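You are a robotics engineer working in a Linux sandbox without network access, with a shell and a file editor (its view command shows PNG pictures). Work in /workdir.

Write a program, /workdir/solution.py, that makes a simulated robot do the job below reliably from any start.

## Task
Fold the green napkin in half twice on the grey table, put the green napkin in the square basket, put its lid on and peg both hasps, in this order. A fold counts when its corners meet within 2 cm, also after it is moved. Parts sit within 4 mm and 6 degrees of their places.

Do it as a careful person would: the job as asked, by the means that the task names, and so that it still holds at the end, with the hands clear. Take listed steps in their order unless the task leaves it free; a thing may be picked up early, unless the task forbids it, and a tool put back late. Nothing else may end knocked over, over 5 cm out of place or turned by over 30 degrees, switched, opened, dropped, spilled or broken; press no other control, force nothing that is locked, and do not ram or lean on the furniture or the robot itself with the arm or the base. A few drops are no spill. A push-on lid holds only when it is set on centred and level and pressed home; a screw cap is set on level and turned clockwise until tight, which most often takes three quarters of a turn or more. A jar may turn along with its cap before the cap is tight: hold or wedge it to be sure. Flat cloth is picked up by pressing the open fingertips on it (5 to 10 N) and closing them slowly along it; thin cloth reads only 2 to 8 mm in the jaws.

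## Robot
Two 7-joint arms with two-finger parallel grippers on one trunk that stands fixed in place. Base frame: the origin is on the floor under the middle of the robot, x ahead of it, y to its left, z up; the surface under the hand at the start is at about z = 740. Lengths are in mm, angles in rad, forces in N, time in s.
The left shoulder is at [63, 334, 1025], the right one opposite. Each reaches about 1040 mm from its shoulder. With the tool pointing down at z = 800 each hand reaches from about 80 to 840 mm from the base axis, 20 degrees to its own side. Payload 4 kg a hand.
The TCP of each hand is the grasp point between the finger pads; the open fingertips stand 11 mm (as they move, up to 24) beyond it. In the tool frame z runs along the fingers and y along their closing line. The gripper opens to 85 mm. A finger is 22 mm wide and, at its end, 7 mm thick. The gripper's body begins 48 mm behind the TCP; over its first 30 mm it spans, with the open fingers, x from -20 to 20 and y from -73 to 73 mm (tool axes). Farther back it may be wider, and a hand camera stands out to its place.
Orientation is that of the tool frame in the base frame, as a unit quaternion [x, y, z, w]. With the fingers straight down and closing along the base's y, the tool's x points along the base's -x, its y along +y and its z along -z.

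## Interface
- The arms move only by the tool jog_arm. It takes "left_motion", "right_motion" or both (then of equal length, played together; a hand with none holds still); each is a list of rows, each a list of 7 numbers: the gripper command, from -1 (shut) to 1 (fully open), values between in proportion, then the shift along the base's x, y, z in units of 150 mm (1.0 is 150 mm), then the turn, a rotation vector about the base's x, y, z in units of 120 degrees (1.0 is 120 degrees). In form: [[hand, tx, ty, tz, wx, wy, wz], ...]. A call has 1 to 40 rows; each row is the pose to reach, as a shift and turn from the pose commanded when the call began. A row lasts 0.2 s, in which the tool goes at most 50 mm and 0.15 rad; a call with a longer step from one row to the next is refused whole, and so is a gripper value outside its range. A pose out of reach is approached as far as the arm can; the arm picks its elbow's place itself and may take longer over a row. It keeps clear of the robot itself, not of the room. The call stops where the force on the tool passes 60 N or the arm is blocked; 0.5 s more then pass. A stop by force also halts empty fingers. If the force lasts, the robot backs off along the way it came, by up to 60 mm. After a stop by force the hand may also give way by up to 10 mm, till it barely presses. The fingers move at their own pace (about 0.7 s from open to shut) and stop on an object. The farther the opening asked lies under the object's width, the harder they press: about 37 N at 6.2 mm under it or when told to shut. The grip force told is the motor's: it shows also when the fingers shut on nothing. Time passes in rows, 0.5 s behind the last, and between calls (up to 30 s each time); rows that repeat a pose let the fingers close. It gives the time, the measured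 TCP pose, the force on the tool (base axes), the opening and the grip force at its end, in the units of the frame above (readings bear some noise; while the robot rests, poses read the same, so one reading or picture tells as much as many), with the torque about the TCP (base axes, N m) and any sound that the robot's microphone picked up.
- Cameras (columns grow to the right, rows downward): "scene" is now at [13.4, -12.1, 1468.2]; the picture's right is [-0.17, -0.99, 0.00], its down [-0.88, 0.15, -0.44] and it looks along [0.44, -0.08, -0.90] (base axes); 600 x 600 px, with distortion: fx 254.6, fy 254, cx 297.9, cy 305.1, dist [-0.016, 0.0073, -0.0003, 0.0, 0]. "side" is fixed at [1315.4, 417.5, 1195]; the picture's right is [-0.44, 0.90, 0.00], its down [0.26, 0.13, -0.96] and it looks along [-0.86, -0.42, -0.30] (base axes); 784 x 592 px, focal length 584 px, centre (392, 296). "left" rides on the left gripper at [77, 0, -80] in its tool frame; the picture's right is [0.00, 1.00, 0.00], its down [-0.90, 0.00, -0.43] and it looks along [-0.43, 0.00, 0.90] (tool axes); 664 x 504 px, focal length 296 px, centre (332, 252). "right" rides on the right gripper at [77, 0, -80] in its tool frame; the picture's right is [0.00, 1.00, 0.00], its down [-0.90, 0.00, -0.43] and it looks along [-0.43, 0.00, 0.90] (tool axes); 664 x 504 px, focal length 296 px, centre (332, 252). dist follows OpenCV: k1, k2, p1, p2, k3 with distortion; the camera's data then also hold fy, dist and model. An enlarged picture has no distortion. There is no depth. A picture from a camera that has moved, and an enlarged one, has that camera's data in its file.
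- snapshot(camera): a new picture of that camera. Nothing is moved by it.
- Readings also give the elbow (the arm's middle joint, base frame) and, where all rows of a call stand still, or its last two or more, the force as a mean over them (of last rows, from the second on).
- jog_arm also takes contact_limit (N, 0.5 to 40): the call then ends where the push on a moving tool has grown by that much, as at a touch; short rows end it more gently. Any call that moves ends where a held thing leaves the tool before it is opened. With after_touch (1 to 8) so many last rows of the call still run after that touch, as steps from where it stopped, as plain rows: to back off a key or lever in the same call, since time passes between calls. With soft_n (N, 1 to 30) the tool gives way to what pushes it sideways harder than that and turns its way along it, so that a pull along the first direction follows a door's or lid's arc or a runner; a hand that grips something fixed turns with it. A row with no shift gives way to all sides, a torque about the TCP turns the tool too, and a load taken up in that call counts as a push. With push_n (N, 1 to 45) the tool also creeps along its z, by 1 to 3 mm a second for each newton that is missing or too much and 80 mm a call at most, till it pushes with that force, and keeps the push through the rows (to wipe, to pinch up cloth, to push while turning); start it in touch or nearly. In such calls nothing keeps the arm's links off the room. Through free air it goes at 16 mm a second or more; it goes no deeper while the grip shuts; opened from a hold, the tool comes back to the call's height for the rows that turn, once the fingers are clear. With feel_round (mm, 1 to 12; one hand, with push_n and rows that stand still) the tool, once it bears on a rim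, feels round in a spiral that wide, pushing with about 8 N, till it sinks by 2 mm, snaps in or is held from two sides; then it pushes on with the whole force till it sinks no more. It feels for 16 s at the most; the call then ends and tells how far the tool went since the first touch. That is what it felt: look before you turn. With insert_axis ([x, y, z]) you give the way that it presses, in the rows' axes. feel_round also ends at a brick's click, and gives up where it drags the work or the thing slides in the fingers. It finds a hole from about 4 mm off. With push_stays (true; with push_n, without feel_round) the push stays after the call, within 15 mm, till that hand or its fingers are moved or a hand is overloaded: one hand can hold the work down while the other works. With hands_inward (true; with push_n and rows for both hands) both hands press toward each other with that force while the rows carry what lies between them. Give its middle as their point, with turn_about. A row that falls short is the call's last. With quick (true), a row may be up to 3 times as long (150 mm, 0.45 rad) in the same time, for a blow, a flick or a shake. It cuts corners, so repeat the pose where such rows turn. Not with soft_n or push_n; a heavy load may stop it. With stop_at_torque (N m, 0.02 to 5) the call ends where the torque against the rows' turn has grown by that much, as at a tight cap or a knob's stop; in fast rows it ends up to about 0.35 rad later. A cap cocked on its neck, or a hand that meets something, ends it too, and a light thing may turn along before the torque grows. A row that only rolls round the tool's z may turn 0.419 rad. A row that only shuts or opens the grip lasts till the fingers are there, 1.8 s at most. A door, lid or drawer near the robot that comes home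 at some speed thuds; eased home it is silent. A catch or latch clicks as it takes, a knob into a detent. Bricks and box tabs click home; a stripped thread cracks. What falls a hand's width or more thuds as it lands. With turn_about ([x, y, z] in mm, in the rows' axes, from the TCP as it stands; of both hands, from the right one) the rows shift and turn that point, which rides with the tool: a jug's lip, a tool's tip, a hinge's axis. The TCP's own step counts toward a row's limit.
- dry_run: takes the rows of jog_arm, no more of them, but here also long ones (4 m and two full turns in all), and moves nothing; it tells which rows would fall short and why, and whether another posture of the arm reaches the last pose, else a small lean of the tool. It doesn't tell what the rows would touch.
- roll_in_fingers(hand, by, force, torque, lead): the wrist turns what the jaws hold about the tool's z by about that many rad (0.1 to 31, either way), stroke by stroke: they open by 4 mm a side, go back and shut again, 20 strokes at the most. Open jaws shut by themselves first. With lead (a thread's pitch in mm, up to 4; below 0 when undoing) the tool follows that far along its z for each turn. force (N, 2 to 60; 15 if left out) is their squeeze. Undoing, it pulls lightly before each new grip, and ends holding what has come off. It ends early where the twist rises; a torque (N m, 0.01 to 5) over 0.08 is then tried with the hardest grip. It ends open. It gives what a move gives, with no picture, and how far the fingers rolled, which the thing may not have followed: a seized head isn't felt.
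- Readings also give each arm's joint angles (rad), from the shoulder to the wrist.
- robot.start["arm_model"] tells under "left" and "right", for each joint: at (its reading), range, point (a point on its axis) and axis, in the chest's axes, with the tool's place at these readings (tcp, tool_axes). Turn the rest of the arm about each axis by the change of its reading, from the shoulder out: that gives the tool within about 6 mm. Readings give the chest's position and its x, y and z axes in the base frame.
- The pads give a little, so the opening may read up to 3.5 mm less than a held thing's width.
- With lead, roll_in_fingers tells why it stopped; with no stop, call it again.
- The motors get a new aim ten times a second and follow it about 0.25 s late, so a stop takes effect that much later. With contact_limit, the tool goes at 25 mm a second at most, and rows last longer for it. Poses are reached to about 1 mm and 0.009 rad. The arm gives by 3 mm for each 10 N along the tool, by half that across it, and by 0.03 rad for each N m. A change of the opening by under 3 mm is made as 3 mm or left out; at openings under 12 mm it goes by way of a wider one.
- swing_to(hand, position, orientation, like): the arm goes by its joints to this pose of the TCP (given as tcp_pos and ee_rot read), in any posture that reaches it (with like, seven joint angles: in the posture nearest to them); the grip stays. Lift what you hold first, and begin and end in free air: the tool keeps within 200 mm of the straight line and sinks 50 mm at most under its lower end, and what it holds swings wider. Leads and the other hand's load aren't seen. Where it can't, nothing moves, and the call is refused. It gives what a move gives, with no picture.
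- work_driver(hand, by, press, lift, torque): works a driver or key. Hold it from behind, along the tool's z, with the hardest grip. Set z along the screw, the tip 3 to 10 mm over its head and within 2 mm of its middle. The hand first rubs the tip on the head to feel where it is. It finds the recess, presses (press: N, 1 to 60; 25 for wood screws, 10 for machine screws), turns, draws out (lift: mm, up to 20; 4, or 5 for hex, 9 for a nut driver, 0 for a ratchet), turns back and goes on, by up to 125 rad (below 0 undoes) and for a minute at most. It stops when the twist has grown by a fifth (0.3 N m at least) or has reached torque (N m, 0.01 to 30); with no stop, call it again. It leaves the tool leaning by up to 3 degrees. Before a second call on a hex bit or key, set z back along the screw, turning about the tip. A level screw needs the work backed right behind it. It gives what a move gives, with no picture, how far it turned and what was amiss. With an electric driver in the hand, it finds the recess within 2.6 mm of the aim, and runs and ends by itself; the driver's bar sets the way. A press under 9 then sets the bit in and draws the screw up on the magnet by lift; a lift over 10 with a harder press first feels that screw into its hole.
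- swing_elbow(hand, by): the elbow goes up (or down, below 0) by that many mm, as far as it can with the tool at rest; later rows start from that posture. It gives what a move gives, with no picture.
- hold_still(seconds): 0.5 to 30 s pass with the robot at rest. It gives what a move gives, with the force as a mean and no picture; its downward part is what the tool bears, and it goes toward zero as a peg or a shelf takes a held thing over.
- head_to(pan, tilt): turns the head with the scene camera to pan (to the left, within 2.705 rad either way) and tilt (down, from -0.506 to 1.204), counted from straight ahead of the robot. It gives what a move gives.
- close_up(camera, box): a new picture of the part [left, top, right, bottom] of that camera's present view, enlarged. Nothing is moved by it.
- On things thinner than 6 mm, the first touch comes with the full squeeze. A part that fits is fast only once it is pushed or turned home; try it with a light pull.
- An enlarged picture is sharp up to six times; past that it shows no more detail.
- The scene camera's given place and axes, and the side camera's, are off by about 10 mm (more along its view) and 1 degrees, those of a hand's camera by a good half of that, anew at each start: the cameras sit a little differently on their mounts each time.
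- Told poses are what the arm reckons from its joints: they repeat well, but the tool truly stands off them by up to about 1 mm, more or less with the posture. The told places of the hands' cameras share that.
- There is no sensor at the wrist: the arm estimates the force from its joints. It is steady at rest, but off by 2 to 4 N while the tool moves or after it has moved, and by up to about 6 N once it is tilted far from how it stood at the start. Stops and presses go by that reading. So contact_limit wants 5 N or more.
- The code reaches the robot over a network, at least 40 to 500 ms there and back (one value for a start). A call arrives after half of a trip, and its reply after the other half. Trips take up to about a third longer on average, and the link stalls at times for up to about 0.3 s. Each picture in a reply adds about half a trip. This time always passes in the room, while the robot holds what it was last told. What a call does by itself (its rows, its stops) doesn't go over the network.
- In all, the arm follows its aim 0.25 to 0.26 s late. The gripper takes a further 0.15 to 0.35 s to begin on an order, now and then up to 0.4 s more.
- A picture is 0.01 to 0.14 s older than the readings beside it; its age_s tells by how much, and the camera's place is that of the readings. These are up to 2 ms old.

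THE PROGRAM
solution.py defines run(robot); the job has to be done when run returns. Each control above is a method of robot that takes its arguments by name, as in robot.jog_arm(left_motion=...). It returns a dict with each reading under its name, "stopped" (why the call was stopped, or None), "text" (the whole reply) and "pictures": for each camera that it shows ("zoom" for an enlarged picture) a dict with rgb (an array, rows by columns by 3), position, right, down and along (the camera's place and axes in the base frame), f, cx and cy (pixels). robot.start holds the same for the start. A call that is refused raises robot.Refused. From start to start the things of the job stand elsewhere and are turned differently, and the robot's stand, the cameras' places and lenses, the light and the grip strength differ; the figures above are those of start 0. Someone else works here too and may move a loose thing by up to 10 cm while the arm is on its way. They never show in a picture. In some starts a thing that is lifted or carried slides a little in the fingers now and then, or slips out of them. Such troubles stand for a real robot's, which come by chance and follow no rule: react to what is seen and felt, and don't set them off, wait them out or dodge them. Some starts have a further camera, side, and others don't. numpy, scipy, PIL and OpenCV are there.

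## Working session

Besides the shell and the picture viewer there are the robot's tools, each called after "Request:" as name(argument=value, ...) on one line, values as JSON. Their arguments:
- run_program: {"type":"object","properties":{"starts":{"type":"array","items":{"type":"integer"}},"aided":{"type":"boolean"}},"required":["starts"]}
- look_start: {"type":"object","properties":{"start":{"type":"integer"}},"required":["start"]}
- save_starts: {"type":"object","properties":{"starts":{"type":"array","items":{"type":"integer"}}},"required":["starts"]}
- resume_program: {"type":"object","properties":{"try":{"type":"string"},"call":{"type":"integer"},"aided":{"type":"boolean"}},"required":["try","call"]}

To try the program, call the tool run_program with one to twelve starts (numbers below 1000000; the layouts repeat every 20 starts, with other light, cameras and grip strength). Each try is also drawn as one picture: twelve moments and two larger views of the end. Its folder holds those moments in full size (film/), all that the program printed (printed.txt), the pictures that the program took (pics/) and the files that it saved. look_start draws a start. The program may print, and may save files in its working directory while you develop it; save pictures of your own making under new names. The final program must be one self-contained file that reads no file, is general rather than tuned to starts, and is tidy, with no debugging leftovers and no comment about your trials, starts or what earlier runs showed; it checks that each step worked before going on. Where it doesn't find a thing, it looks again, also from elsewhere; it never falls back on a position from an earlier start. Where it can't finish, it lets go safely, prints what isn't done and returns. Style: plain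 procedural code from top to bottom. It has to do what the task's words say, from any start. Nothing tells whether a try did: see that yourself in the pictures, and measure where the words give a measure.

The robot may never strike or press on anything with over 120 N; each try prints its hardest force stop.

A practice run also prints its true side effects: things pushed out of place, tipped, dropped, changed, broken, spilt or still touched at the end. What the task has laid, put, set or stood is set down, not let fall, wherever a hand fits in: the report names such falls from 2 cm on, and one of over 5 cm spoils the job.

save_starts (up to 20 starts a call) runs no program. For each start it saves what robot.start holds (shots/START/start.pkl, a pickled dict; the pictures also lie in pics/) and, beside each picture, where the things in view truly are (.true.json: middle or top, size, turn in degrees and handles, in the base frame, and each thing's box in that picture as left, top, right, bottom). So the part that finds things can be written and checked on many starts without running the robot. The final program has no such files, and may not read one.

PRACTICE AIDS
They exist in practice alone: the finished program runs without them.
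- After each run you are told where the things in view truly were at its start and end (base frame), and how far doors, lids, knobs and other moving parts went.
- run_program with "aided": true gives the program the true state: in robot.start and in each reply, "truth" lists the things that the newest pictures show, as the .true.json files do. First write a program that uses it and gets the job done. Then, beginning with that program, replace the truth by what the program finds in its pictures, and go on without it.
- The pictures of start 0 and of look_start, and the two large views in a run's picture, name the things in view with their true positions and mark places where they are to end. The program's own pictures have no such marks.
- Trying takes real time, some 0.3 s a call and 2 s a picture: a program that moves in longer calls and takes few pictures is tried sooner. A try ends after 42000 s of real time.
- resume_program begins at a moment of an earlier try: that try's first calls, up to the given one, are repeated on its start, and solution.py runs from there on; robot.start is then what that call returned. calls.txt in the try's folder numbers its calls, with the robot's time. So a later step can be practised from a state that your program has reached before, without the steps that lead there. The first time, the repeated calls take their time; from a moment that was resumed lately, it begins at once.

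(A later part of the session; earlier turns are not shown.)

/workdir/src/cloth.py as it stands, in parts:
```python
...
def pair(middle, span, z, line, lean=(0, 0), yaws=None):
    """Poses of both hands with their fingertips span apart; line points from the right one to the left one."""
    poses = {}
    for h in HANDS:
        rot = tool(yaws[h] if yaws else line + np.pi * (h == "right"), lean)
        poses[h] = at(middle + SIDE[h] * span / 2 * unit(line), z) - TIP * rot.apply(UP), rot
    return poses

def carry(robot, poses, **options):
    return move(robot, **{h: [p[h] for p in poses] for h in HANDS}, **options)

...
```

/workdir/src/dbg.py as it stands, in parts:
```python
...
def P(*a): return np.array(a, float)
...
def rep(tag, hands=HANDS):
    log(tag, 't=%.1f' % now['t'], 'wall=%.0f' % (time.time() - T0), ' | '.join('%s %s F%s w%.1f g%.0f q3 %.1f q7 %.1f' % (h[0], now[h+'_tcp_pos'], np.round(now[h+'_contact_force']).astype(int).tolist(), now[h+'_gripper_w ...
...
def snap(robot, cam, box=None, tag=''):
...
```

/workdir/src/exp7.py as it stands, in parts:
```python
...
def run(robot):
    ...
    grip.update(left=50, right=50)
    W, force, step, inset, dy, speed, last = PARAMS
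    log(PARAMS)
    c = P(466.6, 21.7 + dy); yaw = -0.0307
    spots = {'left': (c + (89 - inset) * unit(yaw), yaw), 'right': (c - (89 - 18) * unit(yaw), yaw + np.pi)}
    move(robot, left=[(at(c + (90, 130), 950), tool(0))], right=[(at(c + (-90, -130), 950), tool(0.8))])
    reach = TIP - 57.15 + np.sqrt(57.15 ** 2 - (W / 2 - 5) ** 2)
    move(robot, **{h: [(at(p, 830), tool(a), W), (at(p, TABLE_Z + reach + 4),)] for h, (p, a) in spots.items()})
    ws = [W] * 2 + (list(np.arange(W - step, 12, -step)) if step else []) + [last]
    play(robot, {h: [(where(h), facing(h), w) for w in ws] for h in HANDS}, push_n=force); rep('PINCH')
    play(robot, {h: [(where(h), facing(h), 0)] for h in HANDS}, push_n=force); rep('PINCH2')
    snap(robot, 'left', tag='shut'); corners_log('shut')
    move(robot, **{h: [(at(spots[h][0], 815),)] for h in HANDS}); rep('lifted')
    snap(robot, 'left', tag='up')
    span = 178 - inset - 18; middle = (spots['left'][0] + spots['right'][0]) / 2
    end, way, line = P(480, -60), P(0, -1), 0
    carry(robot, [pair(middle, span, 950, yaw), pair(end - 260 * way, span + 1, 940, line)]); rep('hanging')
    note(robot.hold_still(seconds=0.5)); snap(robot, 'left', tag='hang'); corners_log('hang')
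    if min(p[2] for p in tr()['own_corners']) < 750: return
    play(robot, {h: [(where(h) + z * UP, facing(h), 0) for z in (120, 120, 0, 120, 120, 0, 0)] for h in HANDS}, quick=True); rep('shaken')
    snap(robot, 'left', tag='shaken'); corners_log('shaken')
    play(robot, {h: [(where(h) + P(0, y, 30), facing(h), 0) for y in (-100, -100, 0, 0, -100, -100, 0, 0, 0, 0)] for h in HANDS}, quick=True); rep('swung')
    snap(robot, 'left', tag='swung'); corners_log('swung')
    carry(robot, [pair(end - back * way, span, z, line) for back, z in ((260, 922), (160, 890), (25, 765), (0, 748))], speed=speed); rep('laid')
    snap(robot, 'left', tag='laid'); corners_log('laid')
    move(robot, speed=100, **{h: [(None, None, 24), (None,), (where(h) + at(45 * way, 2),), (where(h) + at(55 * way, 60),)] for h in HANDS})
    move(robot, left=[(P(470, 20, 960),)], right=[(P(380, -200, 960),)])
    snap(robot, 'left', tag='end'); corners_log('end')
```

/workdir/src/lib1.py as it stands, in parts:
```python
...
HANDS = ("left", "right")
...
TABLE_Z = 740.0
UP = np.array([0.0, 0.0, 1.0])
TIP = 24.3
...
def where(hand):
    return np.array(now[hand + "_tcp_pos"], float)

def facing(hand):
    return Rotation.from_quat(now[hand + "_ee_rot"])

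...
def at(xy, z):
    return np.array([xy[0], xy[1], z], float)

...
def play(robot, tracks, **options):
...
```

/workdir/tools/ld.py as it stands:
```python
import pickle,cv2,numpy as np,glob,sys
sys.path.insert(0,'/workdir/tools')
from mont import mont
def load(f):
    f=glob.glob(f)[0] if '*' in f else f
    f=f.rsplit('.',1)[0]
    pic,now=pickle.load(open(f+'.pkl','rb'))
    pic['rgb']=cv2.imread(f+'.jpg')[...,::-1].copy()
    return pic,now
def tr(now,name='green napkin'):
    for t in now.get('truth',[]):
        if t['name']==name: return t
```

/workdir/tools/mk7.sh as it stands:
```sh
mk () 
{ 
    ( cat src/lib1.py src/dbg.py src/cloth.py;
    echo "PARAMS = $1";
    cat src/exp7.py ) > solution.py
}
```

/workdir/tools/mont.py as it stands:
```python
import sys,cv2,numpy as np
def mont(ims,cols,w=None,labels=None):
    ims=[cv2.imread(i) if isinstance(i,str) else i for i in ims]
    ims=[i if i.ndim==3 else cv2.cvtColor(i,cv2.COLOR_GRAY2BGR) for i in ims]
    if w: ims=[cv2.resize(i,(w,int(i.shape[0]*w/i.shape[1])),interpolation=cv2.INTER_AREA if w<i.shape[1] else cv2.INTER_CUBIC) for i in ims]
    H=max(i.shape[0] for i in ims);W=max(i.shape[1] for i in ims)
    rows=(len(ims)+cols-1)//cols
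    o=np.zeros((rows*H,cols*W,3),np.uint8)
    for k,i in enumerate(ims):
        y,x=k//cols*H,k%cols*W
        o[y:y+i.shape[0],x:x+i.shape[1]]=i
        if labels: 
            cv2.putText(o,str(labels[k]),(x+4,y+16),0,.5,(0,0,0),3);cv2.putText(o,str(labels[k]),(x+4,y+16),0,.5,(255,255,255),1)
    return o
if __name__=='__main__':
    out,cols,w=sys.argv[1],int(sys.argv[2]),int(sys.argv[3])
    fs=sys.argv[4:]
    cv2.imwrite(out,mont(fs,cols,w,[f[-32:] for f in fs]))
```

```bash
cd /workdir; for d in runs/01[23]*; do echo $d; grep -v -E "^(    p|SHORT)" $d/log.txt | cut -c1-200; done
```

```text
runs/012_start0
(50, 9, 6, 18, 0, 200, 4.5)
PINCH t=135.6 wall=109 l [538.9, 19.7, 766.1] F[0, -2, 7] w4.4 g4 q3 -0.1 q7 -0.6 | r [396.5, 25.0, 765.5] F[0, -2, 10] w3.9 g6 q3 -0.5 q7 1.9
PINCH2 t=141.2 wall=214 l [538.8, 18.5, 765.7] F[0, -3, 9] w2.1 g37 q3 -0.1 q7 -0.6 | r [396.4, 24.9, 765.6] F[1, -2, 8] w3.9 g5 q3 -0.5 q7 1.9
## shut [[563, 174, 741], [550, -139, 741], [546, -144, 741], [561, 175, 741]] open 0.46 top 763.0 dist [2, 6, 313, 314, 318, 319]
lifted t=142.3 wall=236 l [535.9, 21.4, 810.7] F[1, -3, 0] w2.1 g36 q3 -0.1 q7 -0.6 | r [393.8, 22.6, 810.3] F[0, 0, -2] w3.9 g5 q3 -0.5 q7 1.9
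hanging t=145.7 wall=277 l [551.9, 197.8, 963.3] F[-3, -4, 0] w2.1 g37 q3 -0.6 q7 -0.5 | r [409.9, 199.7, 963.7] F[1, 1, -2] w3.9 g5 q3 -0.6 q7 2.0
## hang [[566, 211, 782], [562, 201, 780], [495, 167, 741], [470, 168, 741]] open 0.09 top 957.0 dist [11, 25, 85, 93, 105, 113]
runs/013_start0
(44, 9, 6, 24, 0, 200, 1)
PINCH t=139.2 wall=165 l [532.8, 19.2, 766.0] F[-1, -2, 10] w4.4 g4 q3 -0.1 q7 -0.6 | r [397.3, 25.2, 765.5] F[2, -2, 9] w1.6 g37 q3 -0.5 q7 1.9
PINCH2 t=144.7 wall=274 l [532.7, 19.2, 766.0] F[0, -2, 8] w4.4 g4 q3 -0.1 q7 -0.6 | r [397.3, 25.2, 765.5] F[2, -2, 9] w1.6 g36 q3 -0.5 q7 1.9
## shut [[564, 173, 741], [548, -138, 741], [547, -141, 741], [562, 174, 741]] open 0.45 top 763.0 dist [2, 3, 311, 312, 314, 315]
lifted t=146.3 wall=298 l [530.6, 21.1, 807.1] F[0, -2, 1] w2.3 g37 q3 -0.1 q7 -0.6 | r [393.9, 22.6, 809.5] F[0, 0, -1] w1.6 g37 q3 -0.5 q7 1.9
hanging t=148.8 wall=333 l [548.2, 200.2, 964.7] F[1, -2, 1] w2.3 g37 q3 -0.6 q7 -0.6 | r [410.9, 200.5, 963.7] F[0, 0, -1] w1.6 g37 q3 -0.6 q7 2.0
## hang [[566, 222, 783], [565, 186, 788], [555, 221, 775], [564, 219, 776]] open 0.09 top 959.0 dist [8, 9, 14, 35, 36, 39]
shaken t=152.5 wall=373 l [547.7, 200.0, 1085.1] F[0, -3, 1] w2.3 g37 q3 -1.0 q7 -0.6 | r [411.4, 200.2, 1080.9] F[1, 0, -1] w1.6 g36 q3 -0.4 q7 2.1
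## shaken [[570, 215, 903], [570, 184, 909], [558, 214, 894], [567, 212, 895]] open 0.09 top 1078.0 dist [9, 9, 15, 31, 32, 36]
swung t=157.0 wall=420 l [547.6, 199.3, 1115.3] F[-2, -5, -1] w2.3 g37 q3 -1.0 q7 -0.6 | r [411.0, 179.1, 1110.9] F[2, 0, -1] w1.6 g37 q3 -0.0 q7 2.2
## swung [[567, 217, 932], [567, 193, 936], [557, 212, 924], [565, 211, 926]] open 0.08 top 1108.0 dist [8, 9, 14, 21, 24, 25]
laid t=160.6 wall=462 l [548.8, -60.6, 773.8] F[0, -3, 5] w2.3 g37 q3 -0.8 q7 -1.1 | r [411.5, -60.4, 772.0] F[1, 1, 1] w1.6 g37 q3 -0.1 q7 2.4
## laid [[571, 95, 742], [568, 75, 741], [554, 100, 741], [570, 100, 741]] open 0.23 top 771.0 dist [5, 16, 18, 20, 25, 29]
## end [[566, 79, 743], [559, 70, 741], [543, 92, 741], [559, 94, 741]] open 0.27 top 767.0 dist [12, 16, 17, 24, 26, 27]
```

```bash
cd /workdir; python3 - <<'E'
import sys,glob,re
sys.path.insert(0,'tools')
from ld import *
ims=[];labs=[]
for f in ['011_start0/p02*','011_start0/p03*','011_start0/p04*','013_start0/p02*','013_start0/p03*','013_start0/p06*']:
    f=glob.glob('runs/'+f+'.jpg')[0]
    ims.append(cv2.resize(cv2.imread(f)[170:350,242:422],(600,600),interpolation=cv2.INTER_CUBIC)); labs.append(f[5:-4])
cv2.imwrite('v/a.png',mont(ims,3,600,labs))
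# dog ears
for f in sorted(glob.glob('runs/007_start*/p*left_top.pkl')):
    pic,now=pickle.load(open(f,'rb')); t=tr(now)
    if t and t['lies_open']>0.8:
        c=np.array(t['own_corners'])[:,:2]; print(f[9:-4],t['lies_open'],[round(np.linalg.norm(c[i]-c[(i+1)%4])) for i in range(4)],c.astype(int).tolist())
print(t)
E
```

```text
start0/p19_left_top 0.88 [353, 281, 349, 285] [[324, 196], [324, -157], [605, -156], [609, 193]]
start0/p22_left_top 0.9 [352, 285, 350, 283] [[610, 199], [613, -153], [328, -153], [327, 197]]
start1/p22_left_top 0.84 [352, 229, 324, 285] [[619, 227], [577, -122], [349, -103], [334, 221]]
start12/p24_left_top 0.86 [340, 291, 350, 310] [[621, 328], [604, -12], [313, -27], [311, 323]]
start12/p27_left_top 0.9 [340, 291, 353, 289] [[326, 300], [355, -39], [645, -18], [613, 334]]
start3/p19_left_top 0.83 [254, 248, 327, 238] [[339, 223], [375, -28], [612, -102], [577, 223]]
start3/p22_left_top 0.89 [348, 280, 342, 286] [[611, 259], [616, -89], [336, -99], [325, 243]]
start3/p24_left_top 0.84 [345, 281, 344, 247] [[593, 259], [637, -83], [356, -97], [346, 247]]
start8/p25_left_top 0.86 [310, 264, 350, 285] [[338, 181], [353, -129], [612, -180], [623, 170]]
start9/p25_left_top 0.83 [345, 276, 325, 241] [[350, 230], [342, -115], [618, -111], [590, 213]]
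{'name': 'green napkin', 'centre': [448.0, 56.0, 742.0], 'corners': [[618.0, -111.0, 748.0], [606.0, 215.0, 741.0], [311.0, 222.0, 741.0], [314.0, -118.0, 756.0]], 'top_z': 757.0, 'own_corners': [[350.0, 230.0, 741.0], [342.0, -115.0, 752.0], [618.0, -111.0, 748.0], [590.0, 213.0, 741.0]], 'lies_open': 0.83}
```

View /workdir/v/a.png

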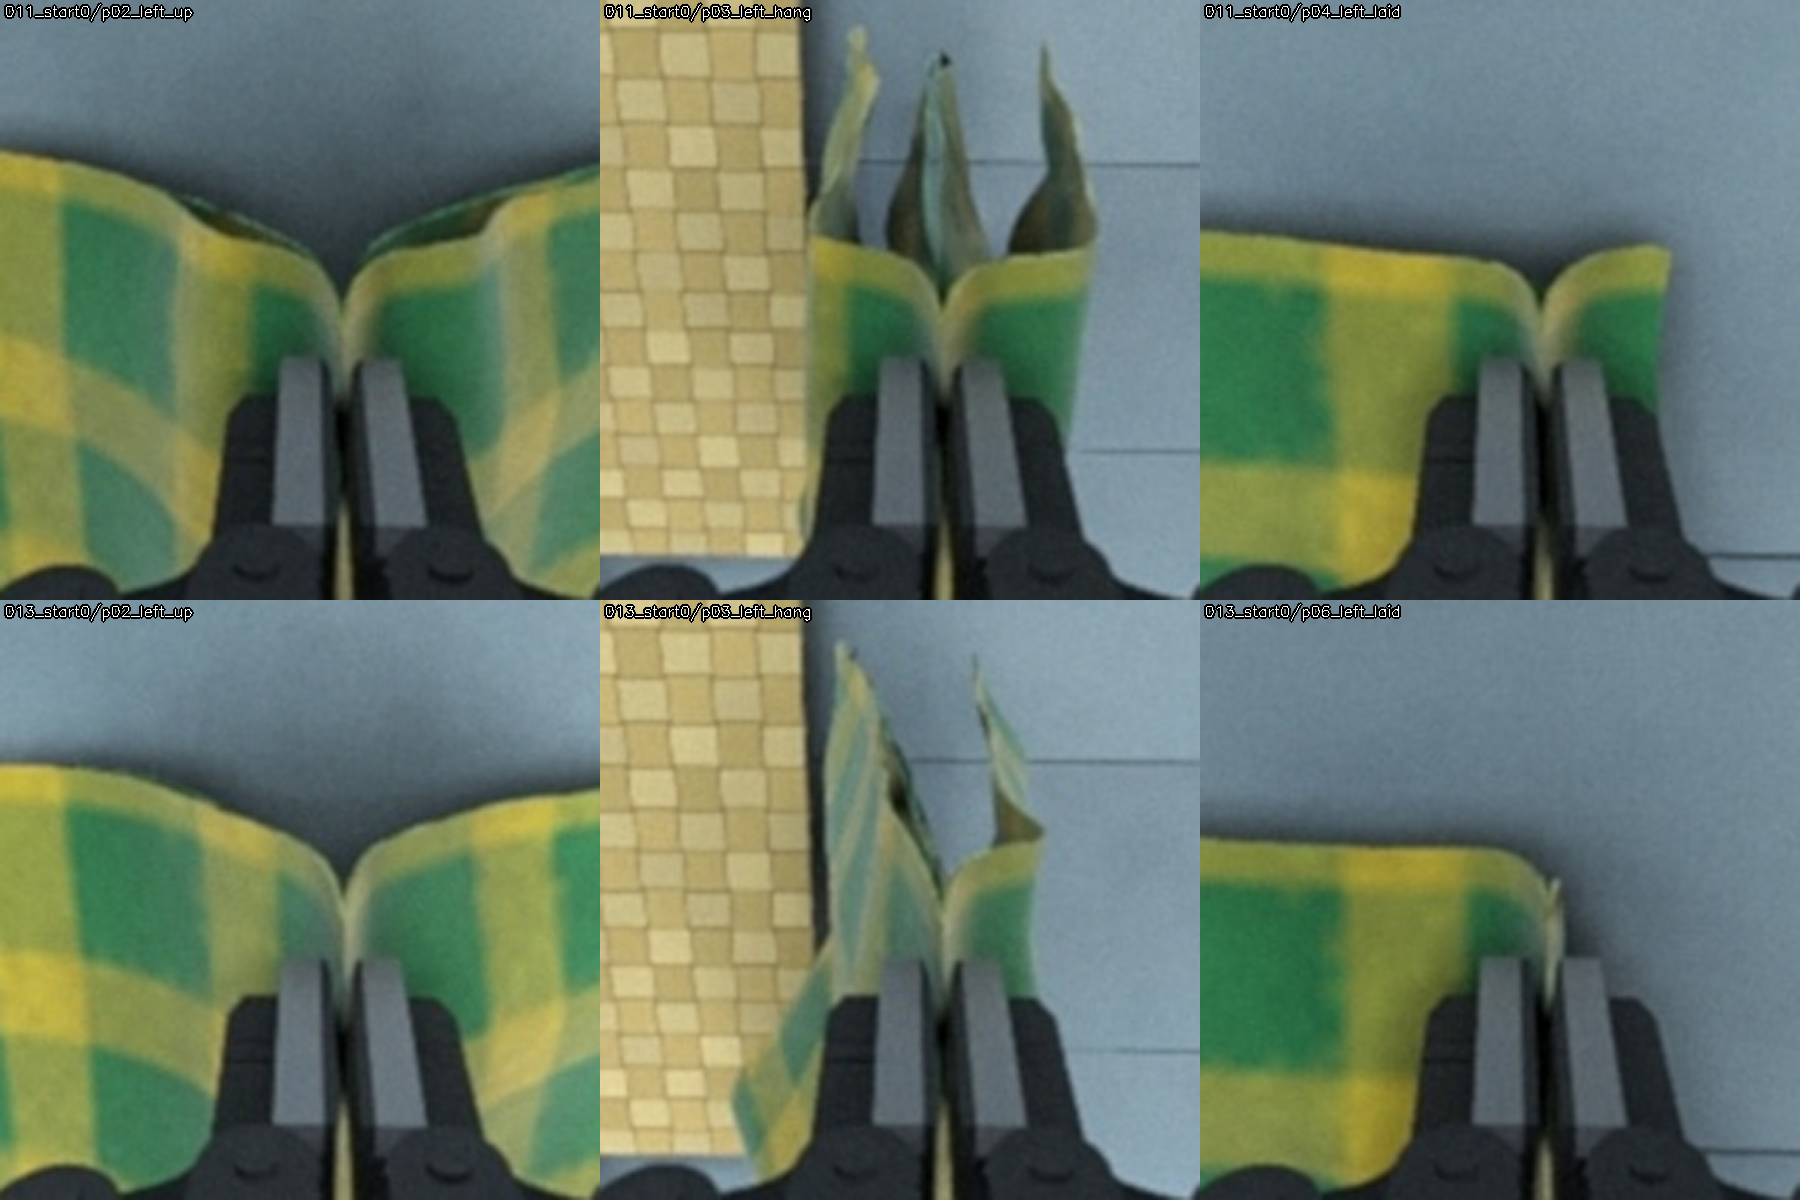

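```bash
cd /workdir; python3 - <<'E'
s=open('src/exp7.py').read()
a=s.index("    ws = [W] * 2"); b=s.index("    snap(robot, 'left', tag='shut')")
s=s[:a]+"""    ws = [W] * 2 + list(np.linspace(W, last[0], int((W - last[0]) / step) + 1)[1:])
    play(robot, {h: [(where(h), facing(h), w) for w in ws] for h in HANDS}, push_n=force); rep('PINCH')
    z = TABLE_Z + TIP + 1 + last[1]
    play(robot, {h: [(at(spots[h][0], z + 2.7), facing(h), w) for w in (last[0], last[0], 0)] for h in HANDS}); rep('PINCH2')
"""+s[b:]
a=s.index("    play(robot, {h: [(where(h) + z * UP"); b=s.index("    carry(robot, [pair(end - back")
s=s[:a]+s[b:]
s=s.replace("end, way, line = P(480, -60)","end, way, line = P(480, -90)")
open('src/exp7.py','w').write(s)
E
. tools/mk7.sh; mk "(56, 9, 7, 28, 0, 200, (13, 4))"
```

```text
(no output)
```

Request:
resume_program(try="007_start0", call=71, aided=true)

```text
start 0: the program ran to its end; ended at 154 s after 15 calls; force stops 0; side effects: none; picture: runs/014_start0/film.png
truly, at the start (base frame, mm): green napkin middle [549.0, -29.0, 759.0], its own corners [[519.0, -17.0, 741.0], [460.0, -105.0, 741.0], [591.0, -159.0, 741.0], [664.0, 84.0, 741.0]], 33% lying open; grey table top [635.0, -140.0, 740.0], turned -90.0 degrees; square basket top [550.0, -334.0, 745.0], turned -77.0 degrees; plaited basket middle [550.0, -334.0, 770.0], turned -77.0 degrees; plaited lid middle [472.0, 316.0, 759.0], turned -21.0 degrees; basket peg middle [317.0, -258.0, 760.0], turned -106.0 degrees; basket peg middle [328.0, -425.0, 760.0], turned -88.0 degrees; folded blue t-shirt middle [481.0, -605.0, 771.0], turned -89.0 degrees; folded blue t-shirt middle [480.0, -613.0, 750.0], turned -91.0 degrees
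truly, at the end (base frame, mm): green napkin middle [495.0, -28.0, 744.0], its own corners [[593.0, 40.0, 742.0], [582.0, 34.0, 741.0], [578.0, 60.0, 741.0], [579.0, 60.0, 741.0]], 28% lying open; grey table top [635.0, -140.0, 740.0], turned -90.0 degrees; square basket top [550.0, -334.0, 745.0], turned -77.0 degrees; plaited basket middle [550.0, -334.0, 770.0], turned -77.0 degrees; plaited lid middle [473.0, 355.0, 759.0], turned -90.0 degrees; basket peg middle [317.0, -258.0, 760.0], turned -106.0 degrees; basket peg middle [328.0, -425.0, 760.0], turned -88.0 degrees
```

```bash
cd /workdir; . tools/mk7.sh; mk "(72, 9, 7, 20, 0, 200, (13, 8))"
```

```text
(no output)
```

Request:
resume_program(try="007_start0", call=71, aided=true)

```text
start 0: the program ran to its end; ended at 155 s after 15 calls; force stops 0; side effects: none; picture: runs/015_start0/film.png
truly, at the start (base frame, mm): green napkin middle [549.0, -29.0, 759.0], its own corners [[519.0, -17.0, 741.0], [460.0, -105.0, 741.0], [591.0, -159.0, 741.0], [664.0, 84.0, 741.0]], 33% lying open; grey table top [635.0, -140.0, 740.0], turned -90.0 degrees; square basket top [550.0, -334.0, 745.0], turned -77.0 degrees; plaited basket middle [550.0, -334.0, 770.0], turned -77.0 degrees; plaited lid middle [472.0, 316.0, 759.0], turned -21.0 degrees; basket peg middle [317.0, -258.0, 760.0], turned -106.0 degrees; basket peg middle [328.0, -425.0, 760.0], turned -88.0 degrees; folded blue t-shirt middle [481.0, -605.0, 771.0], turned -89.0 degrees; folded blue t-shirt middle [480.0, -613.0, 750.0], turned -91.0 degrees
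truly, at the end (base frame, mm): green napkin middle [484.0, -31.0, 743.0], its own corners [[573.0, 47.0, 744.0], [570.0, 37.0, 741.0], [556.0, 68.0, 741.0], [555.0, 69.0, 741.0]], 27% lying open; grey table top [635.0, -140.0, 740.0], turned -90.0 degrees; square basket top [550.0, -334.0, 745.0], turned -77.0 degrees; plaited basket middle [550.0, -334.0, 770.0], turned -77.0 degrees; plaited lid middle [473.0, 355.0, 759.0], turned -90.0 degrees; basket peg middle [317.0, -258.0, 760.0], turned -106.0 degrees; basket peg middle [328.0, -425.0, 760.0], turned -88.0 degrees
```

```bash
cd /workdir; for d in runs/01[45]*; do echo $d; grep -v -E "^(    p|SHORT)" $d/log.txt | cut -c1-200; done
```

```text
runs/014_start0
(56, 9, 7, 28, 0, 200, (13, 4))
PINCH t=135.3 wall=86 l [529.1, 19.4, 766.1] F[-1, -2, 10] w9.2 g2 q3 -0.1 q7 -0.6 | r [396.7, 25.5, 765.7] F[1, -1, 9] w9.9 g4 q3 -0.4 q7 1.9
PINCH2 t=141.3 wall=188 l [525.2, 21.0, 766.7] F[1, -4, 0] w2.8 g18 q3 -0.1 q7 -0.6 | r [394.3, 23.0, 766.1] F[1, 0, -2] w3.2 g16 q3 -0.4 q7 1.9
## shut [[561, 173, 742], [550, -135, 741], [547, -138, 741], [559, 174, 741]] open 0.45 top 764.0 dist [2, 4, 308, 309, 311, 312]
lifted t=142.6 wall=210 l [527.8, 19.5, 815.1] F[0, -4, 0] w2.8 g18 q3 -0.1 q7 -0.6 | r [395.1, 23.9, 815.4] F[-1, 0, -2] w3.2 g16 q3 -0.5 q7 1.9
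hanging t=146.1 wall=255 l [546.4, 169.8, 964.0] F[0, -4, -2] w2.8 g18 q3 -0.6 q7 -0.6 | r [413.6, 170.2, 963.1] F[0, 0, -1] w3.2 g16 q3 -0.6 q7 2.0
## hang [[581, 183, 791], [576, 151, 787], [572, 165, 777], [575, 163, 782]] open 0.07 top 960.0 dist [6, 13, 18, 23, 25, 33]
laid t=149.8 wall=304 l [546.2, -89.4, 773.1] F[-1, -3, 0] w2.8 g19 q3 -0.5 q7 -1.0 | r [413.7, -89.9, 772.7] F[1, 0, 0] w3.2 g16 q3 -0.5 q7 2.0
## laid [[580, 65, 743], [579, 38, 741], [575, 65, 741], [578, 65, 742]] open 0.24 top 770.0 dist [2, 3, 5, 27, 27, 27]
## end [[593, 40, 742], [582, 34, 741], [578, 60, 741], [579, 60, 741]] open 0.28 top 772.0 dist [1, 13, 24, 25, 26, 26]
runs/015_start0
(72, 9, 7, 20, 0, 200, (13, 8))
PINCH t=135.6 wall=88 l [536.9, 19.4, 766.2] F[0, -2, 8] w10.8 g2 q3 -0.1 q7 -0.6 | r [396.7, 26.0, 765.7] F[1, -1, 9] w10.8 g3 q3 -0.4 q7 1.9
PINCH2 t=141.8 wall=190 l [533.6, 20.1, 770.3] F[-1, -3, 0] w3.2 g7 q3 -0.1 q7 -0.6 | r [394.1, 22.2, 770.1] F[0, 1, -2] w3.7 g11 q3 -0.5 q7 1.9
## shut [[554, 162, 741], [549, -122, 741], [542, -133, 741], [548, 170, 741]] open 0.42 top 781.0 dist [10, 13, 284, 292, 295, 303]
lifted t=142.7 wall=209 l [535.5, 20.2, 815.0] F[0, -4, 0] w3.2 g8 q3 -0.1 q7 -0.6 | r [395.3, 24.0, 815.3] F[0, -1, -1] w3.7 g11 q3 -0.5 q7 1.9
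hanging t=145.8 wall=270 l [550.4, 169.6, 964.6] F[-1, -3, 2] w3.2 g8 q3 -0.5 q7 -0.5 | r [410.5, 169.6, 963.7] F[0, -1, -1] w3.7 g11 q3 -0.6 q7 2.0
## hang [[569, 170, 799], [570, 156, 799], [555, 159, 778], [553, 160, 779]] open 0.05 top 974.0 dist [2, 14, 26, 27, 27, 28]
laid t=149.7 wall=338 l [550.1, -90.7, 772.0] F[-1, -2, 1] w3.2 g8 q3 -0.4 q7 -0.9 | r [409.8, -90.0, 772.5] F[-1, 1, -1] w3.7 g12 q3 -0.5 q7 2.0
## laid [[570, 51, 742], [570, 37, 741], [556, 68, 741], [554, 69, 741]] open 0.23 top 780.0 dist [2, 14, 22, 24, 34, 36]
## end [[573, 47, 744], [570, 37, 741], [556, 68, 741], [555, 69, 741]] open 0.27 top 769.0 dist [1, 11, 27, 29, 34, 35]
```

```bash
cd /workdir; ls; ls src tools runs | head -120; cat src/lib1.py
```

```text
__pycache__
pics
runs
shots
solution.py
src
start0
tools
v
runs:
002_start0
003_start0
003_start3
003_start9
004_start0
004_start1
004_start10
004_start11
004_start2
004_start3
004_start4
004_start5
004_start6
004_start7
004_start8
004_start9
005_start0
005_start1
005_start10
005_start11
005_start13
005_start15
005_start3
005_start4
005_start6
005_start7
005_start8
005_start9
006_start0
006_start11
006_start12
006_start14
006_start15
006_start16
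006_start17
006_start19
006_start2
006_start4
006_start5
006_start7
007_start0
007_start1
007_start10
007_start12
007_start13
007_start16
007_start19
007_start3
007_start4
007_start6
007_start8
007_start9
008_start0
009_start0
010_start0
011_start0
012_start0
013_start0
014_start0
015_start0

src:
cloth.py
dbg.py
exp1.py
exp2.py
exp3.py
exp4.py
exp5.py
exp6.py
exp7.py
lib0.py
lib1.py

tools:
cal.py
kin.py
ld.py
mk7.sh
mont.py
rect.py
sv.py
import time
import cv2
import numpy as np
from scipy.optimize import least_squares
from scipy.spatial.transform import Rotation

HANDS = ("left", "right")
SIDE = {"left": 1, "right": -1}
SHOULDER = {"left": np.array([60.0, 335.0, 1025.0]), "right": np.array([60.0, -335.0, 1025.0])}
TABLE_Z = 740.0
UP = np.array([0.0, 0.0, 1.0])
TIP = 24.3
now = {}
grip = {"left": 85.0, "right": 85.0}

def note(reply):
    now.update({k: v for k, v in reply.items() if k != "pictures"})
    return reply

def where(hand):
    return np.array(now[hand + "_tcp_pos"], float)

def facing(hand):
    return Rotation.from_quat(now[hand + "_ee_rot"])

def gap(hand):
    return now[hand + "_gripper_width"]

def at(xy, z):
    return np.array([xy[0], xy[1], z], float)

def unit(angle):
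    return np.array([np.cos(angle), np.sin(angle)])

def heading(v):
    return np.arctan2(v[1], v[0])

def nearest(angle, to, period):
    return to + (angle - to + period / 2) % period - period / 2

def tool(yaw, lean=(0, 0)):
    """Fingers down, the camera toward yaw, the wrist leaning by lean (rad along x and y)."""
    return Rotation.from_rotvec([-lean[1], lean[0], 0]) * Rotation.from_euler("xz", [np.pi, yaw])

def bearing(hand, xy):
    return heading(np.asarray(xy)[:2] - SHOULDER[hand][:2])

def reaches(hand, pos, rot):
    return 272 < np.linalg.norm(pos - 309.5 * rot.apply(UP) - SHOULDER[hand]) < 718

def play(robot, tracks, **options):
    count = len(next(iter(tracks.values())))
    first = 0
    while first < count:
        last = min(first + 40, count)
        while any((t[last - 1][1] * facing(h).inv()).magnitude() > 2.8 for h, t in tracks.items()) or (last - first > 20 and any((r * facing(h).inv()).magnitude() > 2.8 for h, t in tracks.items() for _, r, _ in t[first:last])):
            last -= 1
        motions = {}
        for hand, track in tracks.items():
            origin, back = where(hand), facing(hand).inv()
            motions[hand + "_motion"] = [
                [float(np.clip(width / 42.5 - 1, -1, 1)), *((pos - origin) / 150).tolist(),
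                 *((rot * back).as_rotvec() / np.radians(120)).tolist()]
                for pos, rot, width in track[first:last]]
            grip[hand] = track[last - 1][2]
        reply = note(robot.jog_arm(**motions, **options))
        if reply["stopped"]:
            log('stopped', reply['stopped'][:110])
            break
        first = last
    return reply

def move(robot, speed=230.0, **goals):
    """goals: hand=[(pos, rot or None, width or None), ...]"""
    options = {k: goals.pop(k) for k in list(goals) if k not in HANDS}
    state = {h: (where(h), facing(h), grip[h]) for h in goals}
    tracks = {h: [] for h in goals}
    for leg in range(len(next(iter(goals.values())))):
        ends, turns, rows = {}, {}, 1
        for h in goals:
            goal = list(goals[h][leg]) + [None, None]
            ends[h] = tuple(state[h][i] if goal[i] is None else goal[i] for i in range(3))
            middle = tool(bearing(h, (state[h][0] + ends[h][0]) / 2))
            turns[h] = middle, (state[h][1] * middle.inv()).as_rotvec(), (ends[h][1] * middle.inv()).as_rotvec()
            rows = max(rows, np.linalg.norm(ends[h][0] - state[h][0]) / (0.2 * speed), np.linalg.norm(turns[h][2] - turns[h][1]) / 0.14)
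        rows = int(np.ceil(rows))
        for h in goals:
            middle, a, b = turns[h]
            for s in np.arange(1, rows + 1) / rows:
                tracks[h].append((state[h][0] + s * (ends[h][0] - state[h][0]), Rotation.from_rotvec(a + s * (b - a)) * middle, ends[h][2]))
            state[h] = ends[h]
    reply = play(robot, tracks, **options)
    for h in goals:
        e = np.linalg.norm(where(h) - state[h][0]), (facing(h) * state[h][1].inv()).magnitude()
        if not reply['stopped'] and (e[0] > 6 or e[1] > 0.04) and 'push_n' not in options: log('SHORT', h, np.round(e, 2), state[h][0].round(), now[h + '_joint angles'])
    return reply

def stand(robot, hand, pos, rot):
    like = [-SIDE[hand] * bearing(hand, pos), 0.4, 0, 1.5, 0, 1.25, 0]
    note(robot.swing_to(hand=hand, position=list(map(float, pos)), orientation=rot.as_quat().tolist(), like=like))

def project(pic, points):
    d = np.asarray(points, float) - pic["position"]
    depth = d @ pic["along"]
    return np.stack([pic["cx"] + pic["f"] * (d @ pic["right"]) / depth, pic["cy"] + pic["f"] * (d @ pic["down"]) / depth], -1)

def top_view(pic, centre, half, z=TABLE_Z + 1, step=1.0):
    """rows along x, columns along y"""
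    a = np.arange(-half, half + step / 2, step)
    x, y = np.meshgrid(centre[0] + a, centre[1] + a, indexing="ij")
    uv = project(pic, np.stack([x, y, np.full_like(x, z)], -1)).astype(np.float32)
    return cv2.remap(pic["rgb"], uv[..., 0] - 0.5, uv[..., 1] - 0.5, cv2.INTER_LINEAR)

camera_error = {"left": np.zeros(6), "right": np.zeros(6)}

def corrected(pic, error):
    """The picture with its camera shifted (mm) and turned (rad) in its own axes."""
    axes = np.array([pic["right"], pic["down"], pic["along"]]).T
    right, down, along = (axes @ Rotation.from_rotvec(error[3:]).as_matrix()).T
    return dict(pic, position=pic["position"] + axes @ error[:3], right=right, down=down, along=along)

def on_plane(pic, uv, z):
    rays = np.outer(uv[:, 0] - pic["cx"], pic["right"]) + np.outer(uv[:, 1] - pic["cy"], pic["down"]) + pic["f"] * np.asarray(pic["along"])
    return (pic["position"] + rays * ((z - pic["position"][2]) / rays[:, 2])[:, None])[:, :2]

def mount_error(pics, centre, z):
    sift = cv2.SIFT_create(1500, contrastThreshold=0.01)
    found = []
    for pic in pics:
        keys, looks = sift.detectAndCompute(cv2.cvtColor(top_view(pic, centre, 200, z, 0.8), cv2.COLOR_RGB2GRAY), None)
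        xy = (np.array([k.pt[::-1] for k in keys]) - 0.25) * 0.8 - 200 + centre
        uv = project(pic, np.c_[xy, np.full(len(xy), z)])
        seen = (uv > 8).all(1) & (uv < (656, 295)).all(1)
        found.append((uv[seen], xy[seen], looks[seen]))
    pairs = []
    for i in range(len(pics)):
        for j in range(i):
            best = cv2.BFMatcher().knnMatch(found[i][2], found[j][2], k=2)
            a, b = np.array([(p.queryIdx, p.trainIdx) for p, q in best if p.distance < 0.75 * q.distance], int).reshape(-1, 2).T
            near = np.linalg.norm(found[i][1][a] - found[j][1][b], axis=1) < 45
            pairs.append((i, j, found[i][0][a[near]], found[j][0][b[near]]))

    def misses(error):
        cams = [corrected(pic, error) for pic in pics]
        return np.concatenate([(on_plane(cams[i], a, z) - on_plane(cams[j], b, z)).ravel() for i, j, a, b in pairs])

    error = np.zeros(6)
    for scale in (6, 2, 0.5):
        error = least_squares(misses, error, loss="cauchy", f_scale=scale, x_scale=[1, 1, 1, .003, .003, .003]).x
    r = np.linalg.norm(misses(error).reshape(-1, 2), axis=1)
    return error, (r < 1.5).sum(), len(r)
```

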